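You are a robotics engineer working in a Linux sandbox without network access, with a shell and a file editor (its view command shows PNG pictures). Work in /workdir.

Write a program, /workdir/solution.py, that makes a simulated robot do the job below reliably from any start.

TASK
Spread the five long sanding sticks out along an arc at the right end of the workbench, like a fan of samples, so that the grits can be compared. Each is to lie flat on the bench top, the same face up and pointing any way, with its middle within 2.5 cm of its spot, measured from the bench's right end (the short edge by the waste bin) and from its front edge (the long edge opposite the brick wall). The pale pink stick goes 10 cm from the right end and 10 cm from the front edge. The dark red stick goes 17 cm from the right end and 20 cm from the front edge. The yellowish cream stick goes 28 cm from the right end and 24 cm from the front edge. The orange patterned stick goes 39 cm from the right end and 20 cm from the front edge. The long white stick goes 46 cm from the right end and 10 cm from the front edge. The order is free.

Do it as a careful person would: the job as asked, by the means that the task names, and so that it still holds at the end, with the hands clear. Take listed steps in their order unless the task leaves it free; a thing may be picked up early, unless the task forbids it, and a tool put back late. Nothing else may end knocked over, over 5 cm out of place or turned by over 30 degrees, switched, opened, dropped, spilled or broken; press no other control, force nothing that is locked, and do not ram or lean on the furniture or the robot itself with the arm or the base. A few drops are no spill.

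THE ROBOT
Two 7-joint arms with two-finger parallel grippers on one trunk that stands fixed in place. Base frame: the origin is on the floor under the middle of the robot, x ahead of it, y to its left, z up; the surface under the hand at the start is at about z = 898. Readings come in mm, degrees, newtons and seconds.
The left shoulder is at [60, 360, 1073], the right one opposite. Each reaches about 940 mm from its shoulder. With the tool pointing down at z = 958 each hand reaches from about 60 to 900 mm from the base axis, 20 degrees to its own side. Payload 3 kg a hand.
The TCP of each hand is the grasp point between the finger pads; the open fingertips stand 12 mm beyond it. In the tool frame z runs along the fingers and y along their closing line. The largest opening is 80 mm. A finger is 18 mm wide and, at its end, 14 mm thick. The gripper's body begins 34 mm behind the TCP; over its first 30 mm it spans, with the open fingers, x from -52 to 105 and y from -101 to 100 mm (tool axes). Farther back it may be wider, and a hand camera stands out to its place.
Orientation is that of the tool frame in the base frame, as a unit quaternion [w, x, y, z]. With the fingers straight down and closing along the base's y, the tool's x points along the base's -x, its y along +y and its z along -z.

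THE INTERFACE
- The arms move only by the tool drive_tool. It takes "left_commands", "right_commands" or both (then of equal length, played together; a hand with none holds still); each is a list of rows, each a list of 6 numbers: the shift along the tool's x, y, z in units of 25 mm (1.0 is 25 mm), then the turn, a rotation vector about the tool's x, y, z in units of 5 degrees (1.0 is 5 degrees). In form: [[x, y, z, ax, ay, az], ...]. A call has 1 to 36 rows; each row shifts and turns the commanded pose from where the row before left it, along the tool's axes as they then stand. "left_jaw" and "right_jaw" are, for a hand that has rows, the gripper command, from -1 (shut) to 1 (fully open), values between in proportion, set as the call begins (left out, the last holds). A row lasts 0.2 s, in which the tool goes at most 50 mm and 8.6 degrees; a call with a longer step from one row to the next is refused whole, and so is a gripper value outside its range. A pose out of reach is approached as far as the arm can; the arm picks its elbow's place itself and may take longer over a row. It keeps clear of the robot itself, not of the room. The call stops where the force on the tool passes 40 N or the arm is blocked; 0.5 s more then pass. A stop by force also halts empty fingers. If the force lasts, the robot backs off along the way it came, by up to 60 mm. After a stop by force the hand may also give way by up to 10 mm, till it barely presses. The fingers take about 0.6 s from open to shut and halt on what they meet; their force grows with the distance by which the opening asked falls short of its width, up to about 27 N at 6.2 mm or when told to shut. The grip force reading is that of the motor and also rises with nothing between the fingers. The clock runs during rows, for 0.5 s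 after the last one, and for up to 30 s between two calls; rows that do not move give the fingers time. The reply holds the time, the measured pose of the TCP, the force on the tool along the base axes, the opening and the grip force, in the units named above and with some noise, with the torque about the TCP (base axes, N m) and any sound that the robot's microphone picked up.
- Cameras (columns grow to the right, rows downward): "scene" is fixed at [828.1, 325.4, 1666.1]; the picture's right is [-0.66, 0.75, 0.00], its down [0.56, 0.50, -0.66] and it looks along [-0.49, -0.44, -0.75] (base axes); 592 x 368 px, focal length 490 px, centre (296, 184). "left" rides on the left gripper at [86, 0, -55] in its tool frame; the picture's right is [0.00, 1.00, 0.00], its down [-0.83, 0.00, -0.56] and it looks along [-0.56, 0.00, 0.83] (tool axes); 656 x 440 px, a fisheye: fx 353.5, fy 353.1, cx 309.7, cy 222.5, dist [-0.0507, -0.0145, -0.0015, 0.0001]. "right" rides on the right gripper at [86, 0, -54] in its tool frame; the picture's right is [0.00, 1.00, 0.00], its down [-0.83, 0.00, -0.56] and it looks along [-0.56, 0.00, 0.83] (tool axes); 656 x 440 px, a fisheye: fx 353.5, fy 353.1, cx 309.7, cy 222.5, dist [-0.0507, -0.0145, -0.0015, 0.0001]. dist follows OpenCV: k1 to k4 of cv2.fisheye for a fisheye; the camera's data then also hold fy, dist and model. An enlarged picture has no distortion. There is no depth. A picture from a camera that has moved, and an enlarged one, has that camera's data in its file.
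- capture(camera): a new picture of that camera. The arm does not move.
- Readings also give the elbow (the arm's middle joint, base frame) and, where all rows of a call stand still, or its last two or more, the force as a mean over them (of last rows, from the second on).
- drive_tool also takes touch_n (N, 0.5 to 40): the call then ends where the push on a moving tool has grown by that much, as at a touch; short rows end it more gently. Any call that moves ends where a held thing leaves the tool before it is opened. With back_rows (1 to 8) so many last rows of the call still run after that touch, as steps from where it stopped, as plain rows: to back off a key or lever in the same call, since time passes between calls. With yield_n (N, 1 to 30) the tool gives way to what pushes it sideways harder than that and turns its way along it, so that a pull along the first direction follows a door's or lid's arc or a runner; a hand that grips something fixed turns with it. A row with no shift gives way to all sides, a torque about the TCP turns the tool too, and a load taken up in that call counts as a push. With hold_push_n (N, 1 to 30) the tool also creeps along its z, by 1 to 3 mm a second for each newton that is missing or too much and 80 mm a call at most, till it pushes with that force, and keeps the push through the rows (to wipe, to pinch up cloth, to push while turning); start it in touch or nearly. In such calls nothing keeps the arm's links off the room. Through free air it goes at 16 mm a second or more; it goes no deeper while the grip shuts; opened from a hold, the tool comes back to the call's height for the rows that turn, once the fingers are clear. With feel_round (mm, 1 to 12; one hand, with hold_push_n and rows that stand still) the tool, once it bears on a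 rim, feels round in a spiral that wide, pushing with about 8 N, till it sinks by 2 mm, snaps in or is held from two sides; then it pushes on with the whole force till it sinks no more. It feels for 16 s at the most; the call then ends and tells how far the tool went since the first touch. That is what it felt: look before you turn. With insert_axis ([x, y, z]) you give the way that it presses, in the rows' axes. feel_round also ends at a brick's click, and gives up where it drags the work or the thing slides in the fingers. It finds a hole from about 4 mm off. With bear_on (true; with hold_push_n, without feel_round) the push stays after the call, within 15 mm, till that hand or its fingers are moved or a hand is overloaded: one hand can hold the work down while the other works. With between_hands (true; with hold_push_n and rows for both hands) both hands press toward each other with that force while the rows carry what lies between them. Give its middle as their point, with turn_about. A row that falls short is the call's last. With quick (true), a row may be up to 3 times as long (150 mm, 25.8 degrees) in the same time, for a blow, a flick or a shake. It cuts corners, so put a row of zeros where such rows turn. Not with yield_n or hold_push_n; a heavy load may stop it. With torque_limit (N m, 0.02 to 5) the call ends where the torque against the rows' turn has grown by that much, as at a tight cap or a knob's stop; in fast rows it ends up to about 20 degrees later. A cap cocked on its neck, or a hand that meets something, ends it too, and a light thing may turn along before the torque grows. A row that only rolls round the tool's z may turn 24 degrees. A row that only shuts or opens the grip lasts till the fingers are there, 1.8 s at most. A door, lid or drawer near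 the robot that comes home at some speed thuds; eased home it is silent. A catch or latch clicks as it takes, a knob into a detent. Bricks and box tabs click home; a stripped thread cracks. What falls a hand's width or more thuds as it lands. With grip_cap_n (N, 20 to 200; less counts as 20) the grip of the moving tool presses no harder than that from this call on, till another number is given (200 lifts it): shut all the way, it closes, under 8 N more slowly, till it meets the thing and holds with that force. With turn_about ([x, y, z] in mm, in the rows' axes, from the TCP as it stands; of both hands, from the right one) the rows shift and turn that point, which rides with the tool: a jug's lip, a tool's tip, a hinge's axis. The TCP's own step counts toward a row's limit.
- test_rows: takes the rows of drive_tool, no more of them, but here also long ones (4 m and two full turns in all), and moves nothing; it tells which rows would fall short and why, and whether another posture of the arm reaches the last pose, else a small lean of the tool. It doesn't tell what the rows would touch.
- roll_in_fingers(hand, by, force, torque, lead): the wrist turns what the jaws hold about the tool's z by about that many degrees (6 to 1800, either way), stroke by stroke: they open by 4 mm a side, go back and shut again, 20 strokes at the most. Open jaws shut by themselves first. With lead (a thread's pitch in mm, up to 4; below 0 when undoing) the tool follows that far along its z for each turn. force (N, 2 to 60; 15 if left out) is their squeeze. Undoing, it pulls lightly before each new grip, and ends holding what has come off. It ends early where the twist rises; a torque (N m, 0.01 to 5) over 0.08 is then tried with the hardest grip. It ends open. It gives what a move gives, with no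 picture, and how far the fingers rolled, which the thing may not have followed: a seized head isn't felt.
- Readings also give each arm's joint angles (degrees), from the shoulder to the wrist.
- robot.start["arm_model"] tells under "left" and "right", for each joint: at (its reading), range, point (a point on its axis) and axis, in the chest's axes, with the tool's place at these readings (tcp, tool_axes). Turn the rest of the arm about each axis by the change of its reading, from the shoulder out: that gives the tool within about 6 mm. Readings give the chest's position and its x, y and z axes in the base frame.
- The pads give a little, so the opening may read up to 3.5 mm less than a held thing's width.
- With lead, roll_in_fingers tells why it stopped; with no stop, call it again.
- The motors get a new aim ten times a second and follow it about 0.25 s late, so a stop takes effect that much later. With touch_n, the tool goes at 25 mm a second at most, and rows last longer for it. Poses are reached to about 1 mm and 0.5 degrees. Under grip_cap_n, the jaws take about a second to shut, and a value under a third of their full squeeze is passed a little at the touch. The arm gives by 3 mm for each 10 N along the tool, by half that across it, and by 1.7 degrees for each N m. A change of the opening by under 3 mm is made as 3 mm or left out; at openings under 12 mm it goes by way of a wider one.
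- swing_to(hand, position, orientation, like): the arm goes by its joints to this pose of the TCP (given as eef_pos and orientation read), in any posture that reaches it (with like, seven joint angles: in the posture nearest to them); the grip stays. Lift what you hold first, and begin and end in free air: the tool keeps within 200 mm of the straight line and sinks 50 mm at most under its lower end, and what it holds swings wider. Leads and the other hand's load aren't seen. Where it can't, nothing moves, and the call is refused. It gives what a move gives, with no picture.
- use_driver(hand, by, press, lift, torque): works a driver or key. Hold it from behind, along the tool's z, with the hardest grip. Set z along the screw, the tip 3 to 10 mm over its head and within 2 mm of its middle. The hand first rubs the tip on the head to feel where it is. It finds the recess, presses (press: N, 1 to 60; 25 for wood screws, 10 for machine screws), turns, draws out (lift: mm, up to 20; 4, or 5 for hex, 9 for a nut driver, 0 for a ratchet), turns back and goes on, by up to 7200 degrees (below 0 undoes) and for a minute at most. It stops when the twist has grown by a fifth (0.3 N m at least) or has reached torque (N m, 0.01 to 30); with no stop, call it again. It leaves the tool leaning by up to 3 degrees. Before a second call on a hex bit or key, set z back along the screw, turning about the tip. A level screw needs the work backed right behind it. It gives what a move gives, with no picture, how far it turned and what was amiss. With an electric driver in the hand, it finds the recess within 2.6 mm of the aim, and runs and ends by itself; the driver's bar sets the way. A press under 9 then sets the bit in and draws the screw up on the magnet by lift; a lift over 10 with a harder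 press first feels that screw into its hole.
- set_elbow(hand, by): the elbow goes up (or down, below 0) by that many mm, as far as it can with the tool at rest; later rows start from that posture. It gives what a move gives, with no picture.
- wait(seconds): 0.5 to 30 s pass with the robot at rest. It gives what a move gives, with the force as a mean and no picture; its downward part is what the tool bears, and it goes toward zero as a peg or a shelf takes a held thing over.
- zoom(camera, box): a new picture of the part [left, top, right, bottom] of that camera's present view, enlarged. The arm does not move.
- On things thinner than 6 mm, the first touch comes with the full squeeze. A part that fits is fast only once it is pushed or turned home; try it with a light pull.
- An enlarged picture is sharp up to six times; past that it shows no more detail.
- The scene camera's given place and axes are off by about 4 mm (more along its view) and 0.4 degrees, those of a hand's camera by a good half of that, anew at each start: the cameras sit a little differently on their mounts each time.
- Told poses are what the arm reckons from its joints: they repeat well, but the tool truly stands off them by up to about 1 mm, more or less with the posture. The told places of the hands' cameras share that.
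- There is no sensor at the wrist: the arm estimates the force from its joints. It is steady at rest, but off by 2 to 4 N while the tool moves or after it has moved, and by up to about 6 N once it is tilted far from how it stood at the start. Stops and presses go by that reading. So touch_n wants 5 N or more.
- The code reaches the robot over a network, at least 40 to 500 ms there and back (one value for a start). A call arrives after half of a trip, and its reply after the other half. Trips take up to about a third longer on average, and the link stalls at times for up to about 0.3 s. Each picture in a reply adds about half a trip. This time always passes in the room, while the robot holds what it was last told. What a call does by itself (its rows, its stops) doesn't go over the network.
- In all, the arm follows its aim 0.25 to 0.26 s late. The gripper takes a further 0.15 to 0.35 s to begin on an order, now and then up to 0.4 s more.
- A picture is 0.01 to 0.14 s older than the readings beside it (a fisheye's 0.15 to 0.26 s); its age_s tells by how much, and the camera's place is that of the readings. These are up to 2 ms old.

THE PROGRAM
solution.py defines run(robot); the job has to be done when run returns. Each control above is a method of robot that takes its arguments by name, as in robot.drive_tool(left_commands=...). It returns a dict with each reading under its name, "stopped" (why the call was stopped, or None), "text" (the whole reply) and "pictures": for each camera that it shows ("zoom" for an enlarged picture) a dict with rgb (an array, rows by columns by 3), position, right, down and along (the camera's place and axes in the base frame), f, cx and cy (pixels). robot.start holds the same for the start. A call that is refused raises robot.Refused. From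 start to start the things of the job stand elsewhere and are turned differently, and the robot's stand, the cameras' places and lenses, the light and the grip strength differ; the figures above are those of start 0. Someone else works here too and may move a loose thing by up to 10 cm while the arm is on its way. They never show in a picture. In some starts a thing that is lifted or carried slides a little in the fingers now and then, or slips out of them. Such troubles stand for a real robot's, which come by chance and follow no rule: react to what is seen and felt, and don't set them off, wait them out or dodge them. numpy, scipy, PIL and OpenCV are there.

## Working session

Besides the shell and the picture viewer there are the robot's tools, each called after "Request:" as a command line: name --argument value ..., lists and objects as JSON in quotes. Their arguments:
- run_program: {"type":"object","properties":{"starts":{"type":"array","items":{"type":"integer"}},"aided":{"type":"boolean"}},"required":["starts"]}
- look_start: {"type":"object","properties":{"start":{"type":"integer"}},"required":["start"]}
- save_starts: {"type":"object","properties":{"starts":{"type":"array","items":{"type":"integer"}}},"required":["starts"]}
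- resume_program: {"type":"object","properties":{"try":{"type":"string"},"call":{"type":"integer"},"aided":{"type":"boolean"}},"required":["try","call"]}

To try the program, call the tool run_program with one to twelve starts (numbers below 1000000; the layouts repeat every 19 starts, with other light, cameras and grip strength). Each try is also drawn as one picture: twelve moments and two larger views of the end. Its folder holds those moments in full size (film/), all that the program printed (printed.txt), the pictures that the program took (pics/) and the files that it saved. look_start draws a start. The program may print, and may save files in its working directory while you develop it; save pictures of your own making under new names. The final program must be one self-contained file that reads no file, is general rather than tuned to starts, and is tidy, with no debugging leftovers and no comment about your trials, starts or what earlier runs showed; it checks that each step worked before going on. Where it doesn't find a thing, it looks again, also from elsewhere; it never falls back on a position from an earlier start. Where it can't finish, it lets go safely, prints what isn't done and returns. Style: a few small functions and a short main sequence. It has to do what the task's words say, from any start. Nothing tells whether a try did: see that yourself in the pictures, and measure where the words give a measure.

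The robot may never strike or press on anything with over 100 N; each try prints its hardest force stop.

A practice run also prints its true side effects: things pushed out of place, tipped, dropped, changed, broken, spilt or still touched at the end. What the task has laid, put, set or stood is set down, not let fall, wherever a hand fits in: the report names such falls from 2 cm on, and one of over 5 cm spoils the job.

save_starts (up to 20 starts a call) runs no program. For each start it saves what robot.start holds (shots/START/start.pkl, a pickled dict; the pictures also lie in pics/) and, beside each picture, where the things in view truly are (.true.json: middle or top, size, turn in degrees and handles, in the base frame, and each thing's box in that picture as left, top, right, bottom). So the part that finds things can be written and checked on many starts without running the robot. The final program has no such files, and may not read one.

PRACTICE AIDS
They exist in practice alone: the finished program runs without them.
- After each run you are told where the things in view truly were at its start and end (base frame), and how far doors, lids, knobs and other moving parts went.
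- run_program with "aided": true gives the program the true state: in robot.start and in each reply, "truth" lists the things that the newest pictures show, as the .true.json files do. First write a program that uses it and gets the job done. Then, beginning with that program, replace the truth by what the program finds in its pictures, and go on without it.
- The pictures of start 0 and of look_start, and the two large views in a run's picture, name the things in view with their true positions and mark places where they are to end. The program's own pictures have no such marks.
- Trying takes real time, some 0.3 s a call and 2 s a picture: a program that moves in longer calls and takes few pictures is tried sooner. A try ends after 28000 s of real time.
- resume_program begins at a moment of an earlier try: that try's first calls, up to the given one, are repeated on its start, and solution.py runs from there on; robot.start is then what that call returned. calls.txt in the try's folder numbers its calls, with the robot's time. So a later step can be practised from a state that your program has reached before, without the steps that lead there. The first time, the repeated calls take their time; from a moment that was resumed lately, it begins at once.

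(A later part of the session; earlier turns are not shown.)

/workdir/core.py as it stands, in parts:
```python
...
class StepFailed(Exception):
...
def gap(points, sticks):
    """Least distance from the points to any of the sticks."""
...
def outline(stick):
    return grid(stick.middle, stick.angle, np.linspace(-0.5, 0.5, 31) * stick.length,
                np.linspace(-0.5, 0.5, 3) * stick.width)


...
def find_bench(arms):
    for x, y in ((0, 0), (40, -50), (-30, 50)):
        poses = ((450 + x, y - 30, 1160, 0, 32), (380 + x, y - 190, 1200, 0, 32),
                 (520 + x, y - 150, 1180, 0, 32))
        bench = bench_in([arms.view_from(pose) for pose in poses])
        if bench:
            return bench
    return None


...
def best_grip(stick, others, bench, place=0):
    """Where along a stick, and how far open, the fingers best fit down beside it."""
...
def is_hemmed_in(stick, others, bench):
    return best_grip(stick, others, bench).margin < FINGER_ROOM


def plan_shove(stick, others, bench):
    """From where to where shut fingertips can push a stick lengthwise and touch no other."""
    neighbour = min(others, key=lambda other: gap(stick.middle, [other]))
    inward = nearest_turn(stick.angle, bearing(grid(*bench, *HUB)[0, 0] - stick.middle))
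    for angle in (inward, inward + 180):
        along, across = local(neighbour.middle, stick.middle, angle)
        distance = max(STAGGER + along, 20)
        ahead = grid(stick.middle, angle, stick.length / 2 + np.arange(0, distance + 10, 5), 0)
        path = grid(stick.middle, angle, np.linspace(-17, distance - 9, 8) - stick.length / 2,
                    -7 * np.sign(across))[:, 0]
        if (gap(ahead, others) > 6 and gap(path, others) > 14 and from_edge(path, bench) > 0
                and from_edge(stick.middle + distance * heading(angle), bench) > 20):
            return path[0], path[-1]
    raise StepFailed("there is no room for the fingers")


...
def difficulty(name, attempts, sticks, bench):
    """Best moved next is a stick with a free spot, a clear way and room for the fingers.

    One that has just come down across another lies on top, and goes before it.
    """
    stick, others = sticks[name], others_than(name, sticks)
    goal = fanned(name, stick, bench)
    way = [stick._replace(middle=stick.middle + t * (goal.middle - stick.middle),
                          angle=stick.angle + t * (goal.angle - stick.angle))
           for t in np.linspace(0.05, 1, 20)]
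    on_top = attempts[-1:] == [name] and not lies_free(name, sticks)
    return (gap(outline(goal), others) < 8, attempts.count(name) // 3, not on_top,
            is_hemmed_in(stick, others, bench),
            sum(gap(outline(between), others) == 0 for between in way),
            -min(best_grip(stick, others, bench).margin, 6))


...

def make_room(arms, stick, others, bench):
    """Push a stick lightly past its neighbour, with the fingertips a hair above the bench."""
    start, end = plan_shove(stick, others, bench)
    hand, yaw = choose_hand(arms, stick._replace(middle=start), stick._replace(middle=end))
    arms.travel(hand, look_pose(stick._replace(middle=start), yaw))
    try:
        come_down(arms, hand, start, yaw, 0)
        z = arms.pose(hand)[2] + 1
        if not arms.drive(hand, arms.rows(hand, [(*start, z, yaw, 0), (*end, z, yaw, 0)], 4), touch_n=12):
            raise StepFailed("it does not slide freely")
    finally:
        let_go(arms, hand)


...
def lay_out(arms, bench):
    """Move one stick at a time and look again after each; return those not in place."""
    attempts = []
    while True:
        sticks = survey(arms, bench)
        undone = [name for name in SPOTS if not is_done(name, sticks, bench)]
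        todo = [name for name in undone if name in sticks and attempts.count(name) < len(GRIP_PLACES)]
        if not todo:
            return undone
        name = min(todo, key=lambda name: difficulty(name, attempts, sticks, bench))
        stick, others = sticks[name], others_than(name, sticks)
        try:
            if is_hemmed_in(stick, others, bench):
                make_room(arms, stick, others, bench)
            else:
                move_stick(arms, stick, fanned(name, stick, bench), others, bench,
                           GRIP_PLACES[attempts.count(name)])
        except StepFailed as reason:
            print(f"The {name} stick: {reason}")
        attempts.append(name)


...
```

Request:
run_program --starts '[119,116,123,124]' --aided true

```text
start 119: the program ran to its end; ended at 272 s after 140 calls; force stops 0; side effects: none; picture: runs/014_start119/film.png
truly, at the start (base frame, mm): pink sanding stick middle [490.0, -50.0, 899.0], turned -90.0 degrees; workbench middle [782.0, 900.0, 449.0], turned -90.0 degrees; red sanding stick middle [754.0, -182.0, 899.0], turned -90.0 degrees; cream sanding stick middle [690.0, -169.0, 899.0], turned -90.0 degrees; patterned sanding stick middle [760.0, 21.0, 899.0], turned -90.0 degrees; white sanding stick middle [673.0, 13.0, 899.0], turned -90.0 degrees; black pigment tub middle [634.0, 261.0, 922.0], turned -90.0 degrees; copper parts bag middle [712.0, 215.0, 904.0]; model holder stand middle [660.0, 408.0, 930.0], turned -90.0 degrees; grey parts bag middle [731.0, 295.0, 904.0]; amber lens bag middle [739.0, 336.0, 918.0]; hand drill grip middle [697.0, 409.0, 914.0], turned -86.0 degrees; red glue tube middle [754.0, 366.0, 909.0], turned -73.0 degrees; red glue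 tube cap middle [747.0, 392.0, 909.0], turned -73.0 degrees; short sanding stick middle [727.0, 470.0, 901.0], turned -33.0 degrees; red bottle tip middle [780.0, 423.0, 903.0], turned -109.0 degrees
truly, at the end (base frame, mm): pink sanding stick middle [416.0, -200.0, 899.0], turned -74.0 degrees; workbench middle [782.0, 900.0, 449.0], turned -90.0 degrees; red sanding stick middle [517.0, -129.0, 899.0], turned -36.0 degrees; cream sanding stick middle [555.0, -19.0, 899.0], turned 180.0 degrees; patterned sanding stick middle [515.0, 91.0, 899.0], turned -144.0 degrees; white sanding stick middle [415.0, 161.0, 899.0], turned -106.0 degrees; model holder stand middle [660.0, 408.0, 930.0], turned -90.0 degrees; black pigment tub middle [634.0, 261.0, 922.0], turned -90.0 degrees; hand drill grip middle [697.0, 409.0, 914.0], turned -86.0 degrees; computer mouse middle [711.0, 563.0, 918.0], turned -78.0 degrees; short sanding stick middle [727.0, 470.0, 901.0], turned -33.0 degrees; black paint jar cap middle [762.0, 473.0, 939.0], turned -165.0 degrees; red glue tube cap middle [747.0, 392.0, 909.0], turned -73.0 degrees; amber lens bag middle [739.0, 336.0, 918.0]; black paint jar middle [762.0, 473.0, 922.0], turned -165.0 degrees
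w3
{'pink': ([176.0, 250.0], 90), 'white': ([423.0, 313.0], 90), 'red': ([440.0, 116.0], 90), 'patterned': ([447.0, 321.0], 90), 'cream': ([376.0, 130.0], 90)}
[]

start 116: the program ran to its end; ended at 347 s after 161 calls; force stops 0; side effects: none; picture: runs/014_start116/film.png
truly, at the start (base frame, mm): pink sanding stick middle [493.0, -123.0, 899.0], turned -90.0 degrees; workbench middle [732.0, 900.0, 449.0], turned -90.0 degrees; red sanding stick middle [710.0, -234.0, 899.0], turned -90.0 degrees; cream sanding stick middle [656.0, -218.0, 899.0], turned -90.0 degrees; patterned sanding stick middle [728.0, -50.0, 899.0], turned -90.0 degrees; white sanding stick middle [640.0, -44.0, 899.0], turned -90.0 degrees; black pigment tub middle [584.0, 261.0, 922.0], turned -90.0 degrees; copper parts bag middle [662.0, 215.0, 904.0]; grey parts bag middle [681.0, 295.0, 904.0]; amber lens bag middle [689.0, 336.0, 918.0]; red glue tube middle [704.0, 366.0, 909.0], turned -73.0 degrees; large parts bag middle [812.0, 229.0, 903.0]; model holder stand middle [610.0, 408.0, 930.0], turned -90.0 degrees; hand drill grip middle [647.0, 409.0, 914.0], turned -86.0 degrees; red glue tube cap middle [697.0, 392.0, 909.0], turned -73.0 degrees; red bottle tip middle [730.0, 423.0, 903.0], turned -109.0 degrees
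truly, at the end (base frame, mm): pink sanding stick middle [364.0, -202.0, 899.0], turned -74.0 degrees; workbench middle [732.0, 900.0, 449.0], turned -90.0 degrees; red sanding stick middle [463.0, -132.0, 899.0], turned -36.0 degrees; cream sanding stick middle [502.0, -21.0, 899.0], turned 180.0 degrees; patterned sanding stick middle [463.0, 88.0, 899.0], turned -144.0 degrees; white sanding stick middle [363.0, 158.0, 899.0], turned -106.0 degrees; model holder stand middle [610.0, 408.0, 930.0], turned -90.0 degrees; hand drill grip middle [647.0, 409.0, 914.0], turned -86.0 degrees; black pigment tub middle [584.0, 261.0, 922.0], turned -90.0 degrees; parts tray middle [400.0, 700.0, 907.0], turned -90.0 degrees; window insert middle [659.0, 497.0, 901.0], turned -7.0 degrees; computer mouse middle [661.0, 563.0, 918.0], turned -78.0 degrees; window insert middle [669.0, 493.0, 901.0], turned -63.0 degrees; short sanding stick middle [677.0, 470.0, 901.0], turned -33.0 degrees; black paint jar cap middle [712.0, 473.0, 939.0], turned -165.0 degrees; window insert middle [676.0, 502.0, 901.0], turned -86.0 degrees
c5
{'pink': ([228.0, 177.0], 90), 'white': ([376.0, 256.0], 90), 'red': ([446.0, 66.0], 90), 'patterned': ([463.0, 250.0], 90), 'cream': ([424.0, 83.0], 90)}
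The pink stick: it is not in the fingers
The cream stick: there is no room for the fingers
The cream stick: there is no room for the fingers
The cream stick: there is no room for the fingers
The red stick: there is no room for the fingers
The red stick: there is no room for the fingers
[]

start 123: the program ran to its end; ended at 412 s after 202 calls; force stops 0; side effects: none; picture: runs/014_start123/film.png
truly, at the start (base frame, mm): pink sanding stick middle [327.0, -79.0, 899.0], turned -90.0 degrees; workbench middle [732.0, 900.0, 449.0], turned -90.0 degrees; red sanding stick middle [710.0, -224.0, 899.0], turned -90.0 degrees; cream sanding stick middle [640.0, -224.0, 899.0], turned -90.0 degrees; patterned sanding stick middle [710.0, -34.0, 899.0], turned -90.0 degrees; white sanding stick middle [625.0, -47.0, 899.0], turned -90.0 degrees; black pigment tub middle [584.0, 261.0, 922.0], turned -90.0 degrees; copper parts bag middle [662.0, 215.0, 904.0]; grey parts bag middle [681.0, 295.0, 904.0]; amber lens bag middle [689.0, 336.0, 918.0]; model holder stand middle [610.0, 408.0, 930.0], turned -90.0 degrees; red glue tube middle [704.0, 366.0, 909.0], turned -73.0 degrees; hand drill grip middle [647.0, 409.0, 914.0], turned -86.0 degrees; large parts bag middle [812.0, 229.0, 903.0]; red glue tube cap middle [697.0, 392.0, 909.0], turned -73.0 degrees; red bottle tip middle [730.0, 423.0, 903.0], turned -109.0 degrees
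truly, at the end (base frame, mm): pink sanding stick middle [361.0, -200.0, 899.0], turned -74.0 degrees; workbench middle [732.0, 900.0, 449.0], turned -90.0 degrees; red sanding stick middle [710.0, -224.0, 899.0], turned -90.0 degrees; cream sanding stick middle [691.0, -224.0, 899.0], turned -90.0 degrees; patterned sanding stick middle [710.0, -34.0, 899.0], turned -90.0 degrees; white sanding stick middle [690.0, -47.0, 899.0], turned -90.0 degrees; model holder stand middle [610.0, 408.0, 930.0], turned -90.0 degrees; hand drill grip middle [647.0, 409.0, 914.0], turned -86.0 degrees; black pigment tub middle [584.0, 261.0, 922.0], turned -90.0 degrees; parts tray middle [400.0, 700.0, 907.0], turned -90.0 degrees; computer mouse middle [661.0, 563.0, 918.0], turned -78.0 degrees; window insert middle [669.0, 493.0, 901.0], turned -63.0 degrees; short sanding stick middle [677.0, 470.0, 901.0], turned -33.0 degrees; black paint jar cap middle [712.0, 473.0, 939.0], turned -165.0 degrees; window insert middle [676.0, 502.0, 901.0], turned -86.0 degrees; window insert middle [685.0, 512.0, 901.0], turned -40.0 degrees
wc1
{'pink': ([62.0, 222.0], 90), 'white': ([424.0, 254.0], 90), 'red': ([446.0, 77.0], 90), 'patterned': ([446.0, 267.0], 90), 'cream': ([426.0, 77.0], 90)}
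The white stick: there is no room for the fingers
The white stick: there is no room for the fingers
The white stick: there is no room for the fingers
The red stick: there is no room for the fingers
The red stick: there is no room for the fingers
The red stick: there is no room for the fingers
The patterned stick: there is no room for the fingers
The cream stick: there is no room for the fingers
The patterned stick: there is no room for the fingers
The cream stick: there is no room for the fingers
The cream stick: there is no room for the fingers
The patterned stick: there is no room for the fingers
The white stick: there is no room for the fingers
The white stick: there is no room for the fingers
The white stick: there is no room for the fingers
The cream stick: there is no room for the fingers
The cream stick: there is no room for the fingers
The cream stick: there is no room for the fingers
The red stick: there is no room for the fingers
The red stick: there is no room for the fingers
The red stick: there is no room for the fingers
The patterned stick: there is no room for the fingers
The patterned stick: there is no room for the fingers
The patterned stick: there is no room for the fingers
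The white stick: there is no room for the fingers
The white stick: there is no room for the fingers
The white stick: there is no room for the fingers
The cream stick: there is no room for the fingers
The cream stick: there is no room for the fingers
The red stick: there is no room for the fingers
The red stick: there is no room for the fingers
The red stick: there is no room for the fingers
The cream stick: there is no room for the fingers
The patterned stick: there is no room for the fingers
The patterned stick: there is no room for the fingers
The patterned stick: there is no room for the fingers
['white', 'red', 'patterned', 'cream']

start 124: the program ran to its end; ended at 267 s after 126 calls; force stops 0; side effects: none; picture: runs/014_start124/film.png
truly, at the start (base frame, mm): pink sanding stick middle [446.0, -154.0, 899.0], turned -90.0 degrees; workbench middle [733.0, 850.0, 449.0], turned -90.0 degrees; red sanding stick middle [703.0, -277.0, 899.0], turned -90.0 degrees; cream sanding stick middle [640.0, -287.0, 899.0], turned -90.0 degrees; patterned sanding stick middle [710.0, -97.0, 899.0], turned -90.0 degrees; white sanding stick middle [627.0, -77.0, 899.0], turned -90.0 degrees; black pigment tub middle [584.0, 211.0, 922.0], turned -90.0 degrees; copper parts bag middle [663.0, 165.0, 904.0]
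truly, at the end (base frame, mm): pink sanding stick middle [362.0, -249.0, 899.0], turned -74.0 degrees; workbench middle [733.0, 850.0, 449.0], turned -90.0 degrees; red sanding stick middle [461.0, -180.0, 899.0], turned -36.0 degrees; cream sanding stick middle [505.0, -71.0, 899.0], turned 180.0 degrees; patterned sanding stick middle [464.0, 40.0, 899.0], turned -144.0 degrees; white sanding stick middle [363.0, 111.0, 899.0], turned -106.0 degrees; model holder stand middle [611.0, 358.0, 930.0], turned -90.0 degrees; parts tray middle [400.0, 650.0, 907.0], turned -90.0 degrees; hand drill grip middle [647.0, 359.0, 914.0], turned -86.0 degrees; computer mouse middle [661.0, 513.0, 918.0], turned -78.0 degrees; strip of black tape middle [599.0, 639.0, 900.0], turned -90.0 degrees; black paint jar cap middle [712.0, 423.0, 939.0], turned -165.0 degrees; short sanding stick middle [677.0, 420.0, 901.0], turned -33.0 degrees; black pigment tub middle [584.0, 211.0, 922.0], turned -90.0 degrees; black paint jar middle [712.0, 423.0, 922.0], turned -165.0 degrees; red glue tube cap middle [697.0, 342.0, 909.0], turned -73.0 degrees
truly, parts that move: nipper handle turns from 0 (shut) to 16 (open) degrees: -0 at the start, -0 to -0 on the way, -0 at the end
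c2
{'pink': ([180.0, 196.0], 90), 'white': ([362.0, 274.0], 90), 'red': ([437.0, 73.0], 90), 'patterned': ([444.0, 253.0], 90), 'cream': ([415.0, 64.0], 90)}
[]
```

```bash
cd /workdir && python - <<'EOF'
s=open('core.py').read()
def rep(a,b):
    global s
    assert s.count(a)==1,(s.count(a),a)
    s=s.replace(a,b)
rep('''    """From where to where shut fingertips can push a stick lengthwise and touch no other."""''',
'''    """From where to where, if at all, fingertips can push a stick lengthwise and touch no other."""''')
rep('''    raise StepFailed("there is no room for the fingers")
''','''    return None
''')
rep('''    return (gap(outline(goal), others) < 8, attempts.count(name) // 3, not on_top,
            is_hemmed_in(stick, others, bench),
            sum(gap(outline(between), others) == 0 for between in way),
            -min(best_grip(stick, others, bench).margin, 6))
''','''    spot_taken = gap(outline(goal), others) < 8
    hemmed_in = is_hemmed_in(stick, others, bench)
    stuck = hemmed_in and not plan_shove(stick, others, bench)
    crossings = sum(gap(outline(between), others) == 0 for between in way)
    return (spot_taken, attempts.count(name) // 3, not on_top, stuck, hemmed_in, crossings,
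            -min(best_grip(stick, others, bench).margin, 6))
''')
rep('''def make_room(arms, stick, others, bench):''','''def make_room(arms, stick, start, end):''')
rep('''    start, end = plan_shove(stick, others, bench)
''','')
rep('''        try:
            if is_hemmed_in(stick, others, bench):
                make_room(arms, stick, others, bench)
''','''        shove = is_hemmed_in(stick, others, bench) and plan_shove(stick, others, bench)
        try:
            if shove:
                make_room(arms, stick, *shove)
''')
open('core.py','w').write(s)
EOF
python -m pyflakes core.py 2>/dev/null; awk 'length>105{print FILENAME": "FNR": "length}' core.py; wc -l core.py; sed -n '1,46p;/^# -* motion/,$p' core.py
```

```text
core.py: 172: 110
core.py: 400: 106
core.py: 510: 106
559 core.py
"""Fan five sanding sticks out along an arc at the right end of a workbench.

Lengths are in mm and angles in degrees, in the robot's base frame.
"""
from collections import namedtuple

import cv2
import numpy as np
from scipy.ndimage import gaussian_filter, gaussian_filter1d
from scipy.optimize import linear_sum_assignment
from scipy.spatial.transform import Rotation

# Spots and the hub of the fan, as (from the front edge, from the right end).
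SPOTS = {"pink": (100, 100), "white": (100, 460), "red": (200, 170),
         "patterned": (200, 390), "cream": (240, 280)}
HUB = (50, 280)
# How each stick looks: length, width, log(red / green), log(green / blue).
LOOKS = {"pink": (164, 20, 0.35, 0.11), "white": (180, 20, 0.06, 0.10), "red": (178, 19, 0.49, 0.20),
         "patterned": (177, 22.5, 0.23, 0.30), "cream": (164, 19, 0.10, 0.22)}
LOOK_SPREAD = (4.5, 1.5, 0.07, 0.07)
THICKNESS = 3
TOLERANCE = 12
# Where along a stick to pinch it, attempt by attempt.
GRIP_PLACES = (0, 0, 20, -20, 0, 35, -35, 0, 0)

BENCH_Z = 898
TOUCH_Z = BENCH_Z + 12      # TCP height with the fingertips on the bench
CARRY_LIFT = 12
EASY_REACH = 755            # from the shoulder, at any working height
FINGER_ROOM = 2.5           # least clearance between a finger and a stick beside it
STAGGER = 50                # by this much a stick has to stand out past its neighbour
LOOK_Z = BENCH_Z + 150
FINGER_ROW = 298            # the fingers hide a hand camera's picture below this row
SHOULDER = {"left": (60, 360), "right": (60, -360)}
WRIST_MIDDLE = {"left": -45, "right": 45}
PARKED = {"left": (400, 450, 1180), "right": (400, -480, 1180)}

Frame = namedtuple("Frame", "origin angle")
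Stick = namedtuple("Stick", "middle angle length width colour")
Grip = namedtuple("Grip", "offset opening margin")


class StepFailed(Exception):
    pass


# ------------------------------------------------------------------ motion

def attitude(yaw, tilt):
    """Fingers down; the camera looks toward yaw, and more steeply down with tilt."""
    return Rotation.from_euler("ZY", [yaw, 180 + tilt], degrees=True)


def easy_yaw(hand, point):
    """The yaw that leaves the wrist in the middle of its range."""
    return bearing(np.subtract(point[:2], SHOULDER[hand])) + WRIST_MIDDLE[hand]


class Arms:
    """Moves the hands through poses (x, y, z, yaw, tilt) and keeps the latest readings."""

    def __init__(self, robot):
        self.robot, self.readings = robot, robot.start

    def rotation(self, hand):
        return Rotation.from_quat(np.roll(self.readings[f"{hand}_orientation"], -1))

    def pose(self, hand):
        place = self.readings[f"{hand}_eef_pos"]
        x_axis, y_axis, _ = self.rotation(hand).as_matrix().T
        yaw = nearest_turn(bearing(y_axis) - 90, easy_yaw(hand, place), 360)
        return np.array([*place, yaw, np.degrees(np.arcsin(x_axis[2]))])

    def opening(self, hand):
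        return self.readings[f"{hand}_opening"]

    def holds(self, hand):
        return self.opening(hand) > 1 and self.readings[f"{hand}_gripper_force"] > 10

    def rows(self, hand, poses, step):
        here, turned, rows = self.pose(hand), self.rotation(hand), []
        for pose in np.array(poses, float):
            way = pose - here
            count = int(max(np.linalg.norm(way[:3]) / step, np.linalg.norm(way[3:]) / 7)) + 1
            for between in np.linspace(here, pose, count + 1)[1:]:
                aim = attitude(*between[3:])
                rows.append([*turned.inv().apply(way[:3] / count) / 25,
                             *(turned.inv() * aim).as_rotvec(degrees=True) / 5])
                turned = aim
            here = pose
        return np.array(rows).tolist()

    def reaches(self, hand, poses):
        reply = self.robot.test_rows(**{f"{hand}_commands": self.rows(hand, poses, 150)})
        return reply["text"].startswith("every row is in reach")

    def drive(self, hand, rows, opening=None, **options):
        if opening is not None:
            options[f"{hand}_jaw"] = float(np.clip(opening / 40 - 1, -1, 1))
        for first in range(0, len(rows), 36):
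            try:
                self.readings = self.robot.drive_tool(
                    **{f"{hand}_commands": rows[first:first + 36]}, **options)
            except self.robot.Refused as reason:
                raise StepFailed(reason) from reason
            if self.readings["stopped"]:
                return False
        return True

    def move(self, hand, *poses, step=35, opening=None):
        rows = self.rows(hand, poses, step) + [[0] * 6]
        if not self.drive(hand, rows, opening):
            raise StepFailed(self.readings["stopped"])
        if np.abs(self.pose(hand) - poses[-1]).max() > 6:
            raise StepFailed(f"the {hand} hand fell short of its pose")

    def travel(self, hand, pose):
        """Go to a pose with open fingers, first rising, and drawing in a stretched arm."""
        x, y, z, yaw, tilt = self.pose(hand)
        inside = SHOULDER[hand] + at_most(np.subtract((x, y), SHOULDER[hand]), EASY_REACH)
        self.move(hand, (*inside, max(z, LOOK_Z), yaw, tilt), pose, opening=80)

    def take_turn(self, hand):
        """Put the other hand out of the way of this one."""
        other = "left" if hand == "right" else "right"
        if np.linalg.norm(self.pose(other)[:3] - PARKED[other]) > 20:
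            self.travel(other, (*PARKED[other], 0, 0))

    def set_fingers(self, hand, opening):
        self.drive(hand, [[0] * 6] * 4, opening)

    def touch_down(self, hand):
        """Lower the hand gently until it meets something; tell whether that is the bench."""
        pose = self.pose(hand)
        pose[2] = TOUCH_Z - 10
        met = not self.drive(hand, self.rows(hand, [pose], 0.8), touch_n=7)
        return met and self.pose(hand)[2] < TOUCH_Z + 2

    def picture(self, hand):
        return self.robot.capture(camera=hand)["pictures"][hand]

    def view_from(self, pose):
        """A picture from this pose of the right hand, or from as near to it as the hand gets."""
        try:
            self.take_turn("right")
            self.travel("right", pose)
        except StepFailed as reason:
            print(f"On the way to a view: {reason}")
        return self.picture("right")


# ----------------------------------------------------------------- looking

def find_bench(arms):
    for x, y in ((0, 0), (40, -50), (-30, 50)):
        poses = ((450 + x, y - 30, 1160, 0, 32), (380 + x, y - 190, 1200, 0, 32),
                 (520 + x, y - 150, 1180, 0, 32))
        bench = bench_in([arms.view_from(pose) for pose in poses])
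        if bench:
            return bench
    return None


def survey(arms, bench):
    """Look the bench over, from more and more places until all five sticks are seen."""
    seen, named = [], {}
    for front, end, z, tilt in ((200, 220, 1190, 22), (380, 170, 1160, 2), (300, 60, 1170, 5),
                                (300, 330, 1150, 5), (130, 250, 1150, 25), (420, 200, 1100, 0)):
        picture = arms.view_from((*grid(*bench, front, end)[0, 0], z, bench.angle, tilt))
        fresh = sticks_in(picture, bench)
        seen = [old for old in seen if not any(same_place(old, new) for new in fresh)] + fresh
        named = name_sticks(seen)
        if len(named) == len(SPOTS):
            break
    return named


# ---------------------------------------------------------------- planning

def best_grip(stick, others, bench, place=0):
    """Where along a stick, and how far open, the fingers best fit down beside it."""
    grips = []
    for offset in range(-65, 66, 5):
        if from_edge(stick.middle + offset * heading(stick.angle), bench) < 0:
            continue
        for slack in (8, 6, 4, 3):
            inner = stick.width / 2 + slack
            across = np.outer([-1, 1], inner + np.array([0, 7, 14])).ravel()
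            fingers = grid(stick.middle, stick.angle, offset + np.array([-11, 0, 11]), across)
            grips.append(Grip(offset, 2 * inner, min(slack, gap(fingers, others))))
    return max(grips, key=lambda g: min(g.margin, 6) + g.opening / 100 - abs(g.offset - place) / 50)


def is_hemmed_in(stick, others, bench):
    return best_grip(stick, others, bench).margin < FINGER_ROOM


def plan_shove(stick, others, bench):
    """From where to where, if at all, fingertips can push a stick lengthwise and touch no other."""
    neighbour = min(others, key=lambda other: gap(stick.middle, [other]))
    inward = nearest_turn(stick.angle, bearing(grid(*bench, *HUB)[0, 0] - stick.middle))
    for angle in (inward, inward + 180):
        along, across = local(neighbour.middle, stick.middle, angle)
        distance = max(STAGGER + along, 20)
        ahead = grid(stick.middle, angle, stick.length / 2 + np.arange(0, distance + 10, 5), 0)
        path = grid(stick.middle, angle, np.linspace(-17, distance - 9, 8) - stick.length / 2,
                    -7 * np.sign(across))[:, 0]
        if (gap(ahead, others) > 6 and gap(path, others) > 14 and from_edge(path, bench) > 0
                and from_edge(stick.middle + distance * heading(angle), bench) > 20):
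            return path[0], path[-1]
    return None


def fanned(name, stick, bench):
    """The stick as it is to lie: on its spot, pointing away from the hub."""
    angle = bench.angle + bearing(np.subtract(SPOTS[name], HUB))
    return stick._replace(middle=grid(*bench, *SPOTS[name])[0, 0], angle=nearest_turn(angle, stick.angle))


def others_than(name, sticks):
    return [stick for other, stick in sticks.items() if other != name]


def lies_free(name, sticks):
    return gap(outline(sticks[name]), others_than(name, sticks)) > 0


def is_done(name, sticks, bench):
    return (name in sticks and lies_free(name, sticks)
            and np.linalg.norm(local(sticks[name].middle, *bench) - np.array(SPOTS[name])) < TOLERANCE)


def difficulty(name, attempts, sticks, bench):
    """Best moved next is a stick with a free spot, a clear way and room for the fingers.

    One that has just come down across another lies on top, and goes before it.
    """
    stick, others = sticks[name], others_than(name, sticks)
    goal = fanned(name, stick, bench)
    way = [stick._replace(middle=stick.middle + t * (goal.middle - stick.middle),
                          angle=stick.angle + t * (goal.angle - stick.angle))
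           for t in np.linspace(0.05, 1, 20)]
    on_top = attempts[-1:] == [name] and not lies_free(name, sticks)
    spot_taken = gap(outline(goal), others) < 8
    hemmed_in = is_hemmed_in(stick, others, bench)
    stuck = hemmed_in and not plan_shove(stick, others, bench)
    crossings = sum(gap(outline(between), others) == 0 for between in way)
    return (spot_taken, attempts.count(name) // 3, not on_top, stuck, hemmed_in, crossings,
            -min(best_grip(stick, others, bench).margin, 6))


def look_pose(stick, yaw):
    return (*stick.middle - 20 * heading(yaw), LOOK_Z, yaw, 0)


def choose_hand(arms, stick, goal):
    """The hand and its yaw for which both the stick and its spot are in easy reach."""
    turn, ways = goal.angle - stick.angle, []
    for hand in SHOULDER:
        stretch = max(abs(np.linalg.norm(s.middle - SHOULDER[hand]) - 520) for s in (stick, goal))
        easy = easy_yaw(hand, stick.middle)
        for yaw in nearest_turn(stick.angle, easy) + np.array([-180, 0, 180]):
            twist = max(abs(yaw - easy), abs(yaw + turn - easy_yaw(hand, goal.middle)))
            if twist < 155:
                ways.append((max(stretch, 200) + 0.1 * twist + 20 * (hand == "left"), hand, yaw))
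    for _, hand, yaw in sorted(ways):
        arms.take_turn(hand)
        if arms.reaches(hand, [look_pose(stick, yaw), (*stick.middle, TOUCH_Z, yaw, 0),
                               (*goal.middle, TOUCH_Z, yaw + turn, 0)]):
            return hand, yaw
    raise StepFailed("neither hand reaches it")


# ---------------------------------------------------------------- handling

def look_closely(arms, hand, yaw, stick, others, bench):
    """The stick and its neighbours as they lie now, seen from just above it."""
    arms.travel(hand, look_pose(stick, yaw))
    near = sticks_in(arms.picture(hand), bench)
    match = next((s for s in near if same_place(s, stick)), None)
    if match is None:
        raise StepFailed("it is no longer where it was seen")
    farther = [other for other in others if not any(same_place(other, s) for s in near)]
    return (match._replace(angle=nearest_turn(match.angle, yaw)),
            farther + [s for s in near if s is not match])


def come_down(arms, hand, point, yaw, opening):
    """Bring the fingertips down on the bench at this point."""
    arms.move(hand, (*point, TOUCH_Z + 30, yaw, 0), opening=opening)
    arms.move(hand, (*point, TOUCH_Z + 6, yaw, 0), step=10)
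    if not arms.touch_down(hand):
        raise StepFailed("the fingers did not come down on the bench")


def pick_up(arms, hand, stick, grip):
    """Pinch the stick by its long edges and lift it."""
    come_down(arms, hand, stick.middle + grip.offset * heading(stick.angle), stick.angle, grip.opening)
    arms.set_fingers(hand, 0)
    arms.move(hand, arms.pose(hand) + (0, 0, CARRY_LIFT, 0, 0), step=5)
    if abs(arms.opening(hand) - stick.width) > 6:
        raise StepFailed("it is not in the fingers")


def carry(arms, hand, grip, goal):
    """Take the stick to its spot just above the bench, where a slip does no harm."""
    point = goal.middle + grip.offset * heading(goal.angle)
    arms.move(hand, (*point, TOUCH_Z + CARRY_LIFT, goal.angle, 0), step=20)
    arms.move(hand, (*point, TOUCH_Z + 6, goal.angle, 0), step=5)


def let_go(arms, hand):
    """Set down what the fingers hold, open them a little and draw them up."""
    if arms.holds(hand):
        arms.touch_down(hand)
        arms.set_fingers(hand, arms.opening(hand) + 12)
    arms.move(hand, arms.pose(hand) + (0, 0, 30, 0, 0), step=10)


def make_room(arms, stick, start, end):
    """Push a stick lightly past its neighbour, with the fingertips a hair above the bench."""
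    hand, yaw = choose_hand(arms, stick._replace(middle=start), stick._replace(middle=end))
    arms.travel(hand, look_pose(stick._replace(middle=start), yaw))
    try:
        come_down(arms, hand, start, yaw, 0)
        z = arms.pose(hand)[2] + 1
        if not arms.drive(hand, arms.rows(hand, [(*start, z, yaw, 0), (*end, z, yaw, 0)], 4), touch_n=12):
            raise StepFailed("it does not slide freely")
    finally:
        let_go(arms, hand)


def move_stick(arms, stick, goal, others, bench, place):
    hand, yaw = choose_hand(arms, stick, goal)
    goal = goal._replace(angle=yaw + goal.angle - stick.angle)
    stick, others = look_closely(arms, hand, yaw, stick, others, bench)
    grip = best_grip(stick, others, bench, place)
    try:
        pick_up(arms, hand, stick, grip)
        carry(arms, hand, grip, goal)
    finally:
        let_go(arms, hand)


def lay_out(arms, bench):
    """Move one stick at a time and look again after each; return those not in place."""
    attempts = []
    while True:
        sticks = survey(arms, bench)
        undone = [name for name in SPOTS if not is_done(name, sticks, bench)]
        todo = [name for name in undone if name in sticks and attempts.count(name) < len(GRIP_PLACES)]
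        if not todo:
            return undone
        name = min(todo, key=lambda name: difficulty(name, attempts, sticks, bench))
        stick, others = sticks[name], others_than(name, sticks)
        shove = is_hemmed_in(stick, others, bench) and plan_shove(stick, others, bench)
        try:
            if shove:
                make_room(arms, stick, *shove)
            else:
                move_stick(arms, stick, fanned(name, stick, bench), others, bench,
                           GRIP_PLACES[attempts.count(name)])
        except StepFailed as reason:
            print(f"The {name} stick: {reason}")
        attempts.append(name)


def run(robot):
    arms = Arms(robot)
    bench = find_bench(arms)
    if bench is None:
        print("Not done: the bench's corner was not found, so no stick was moved.")
        return
    undone = lay_out(arms, bench)
    print(f"Not done: {', '.join(undone)} not seen in place." if undone
          else "All five sticks lie on their spots.")
```

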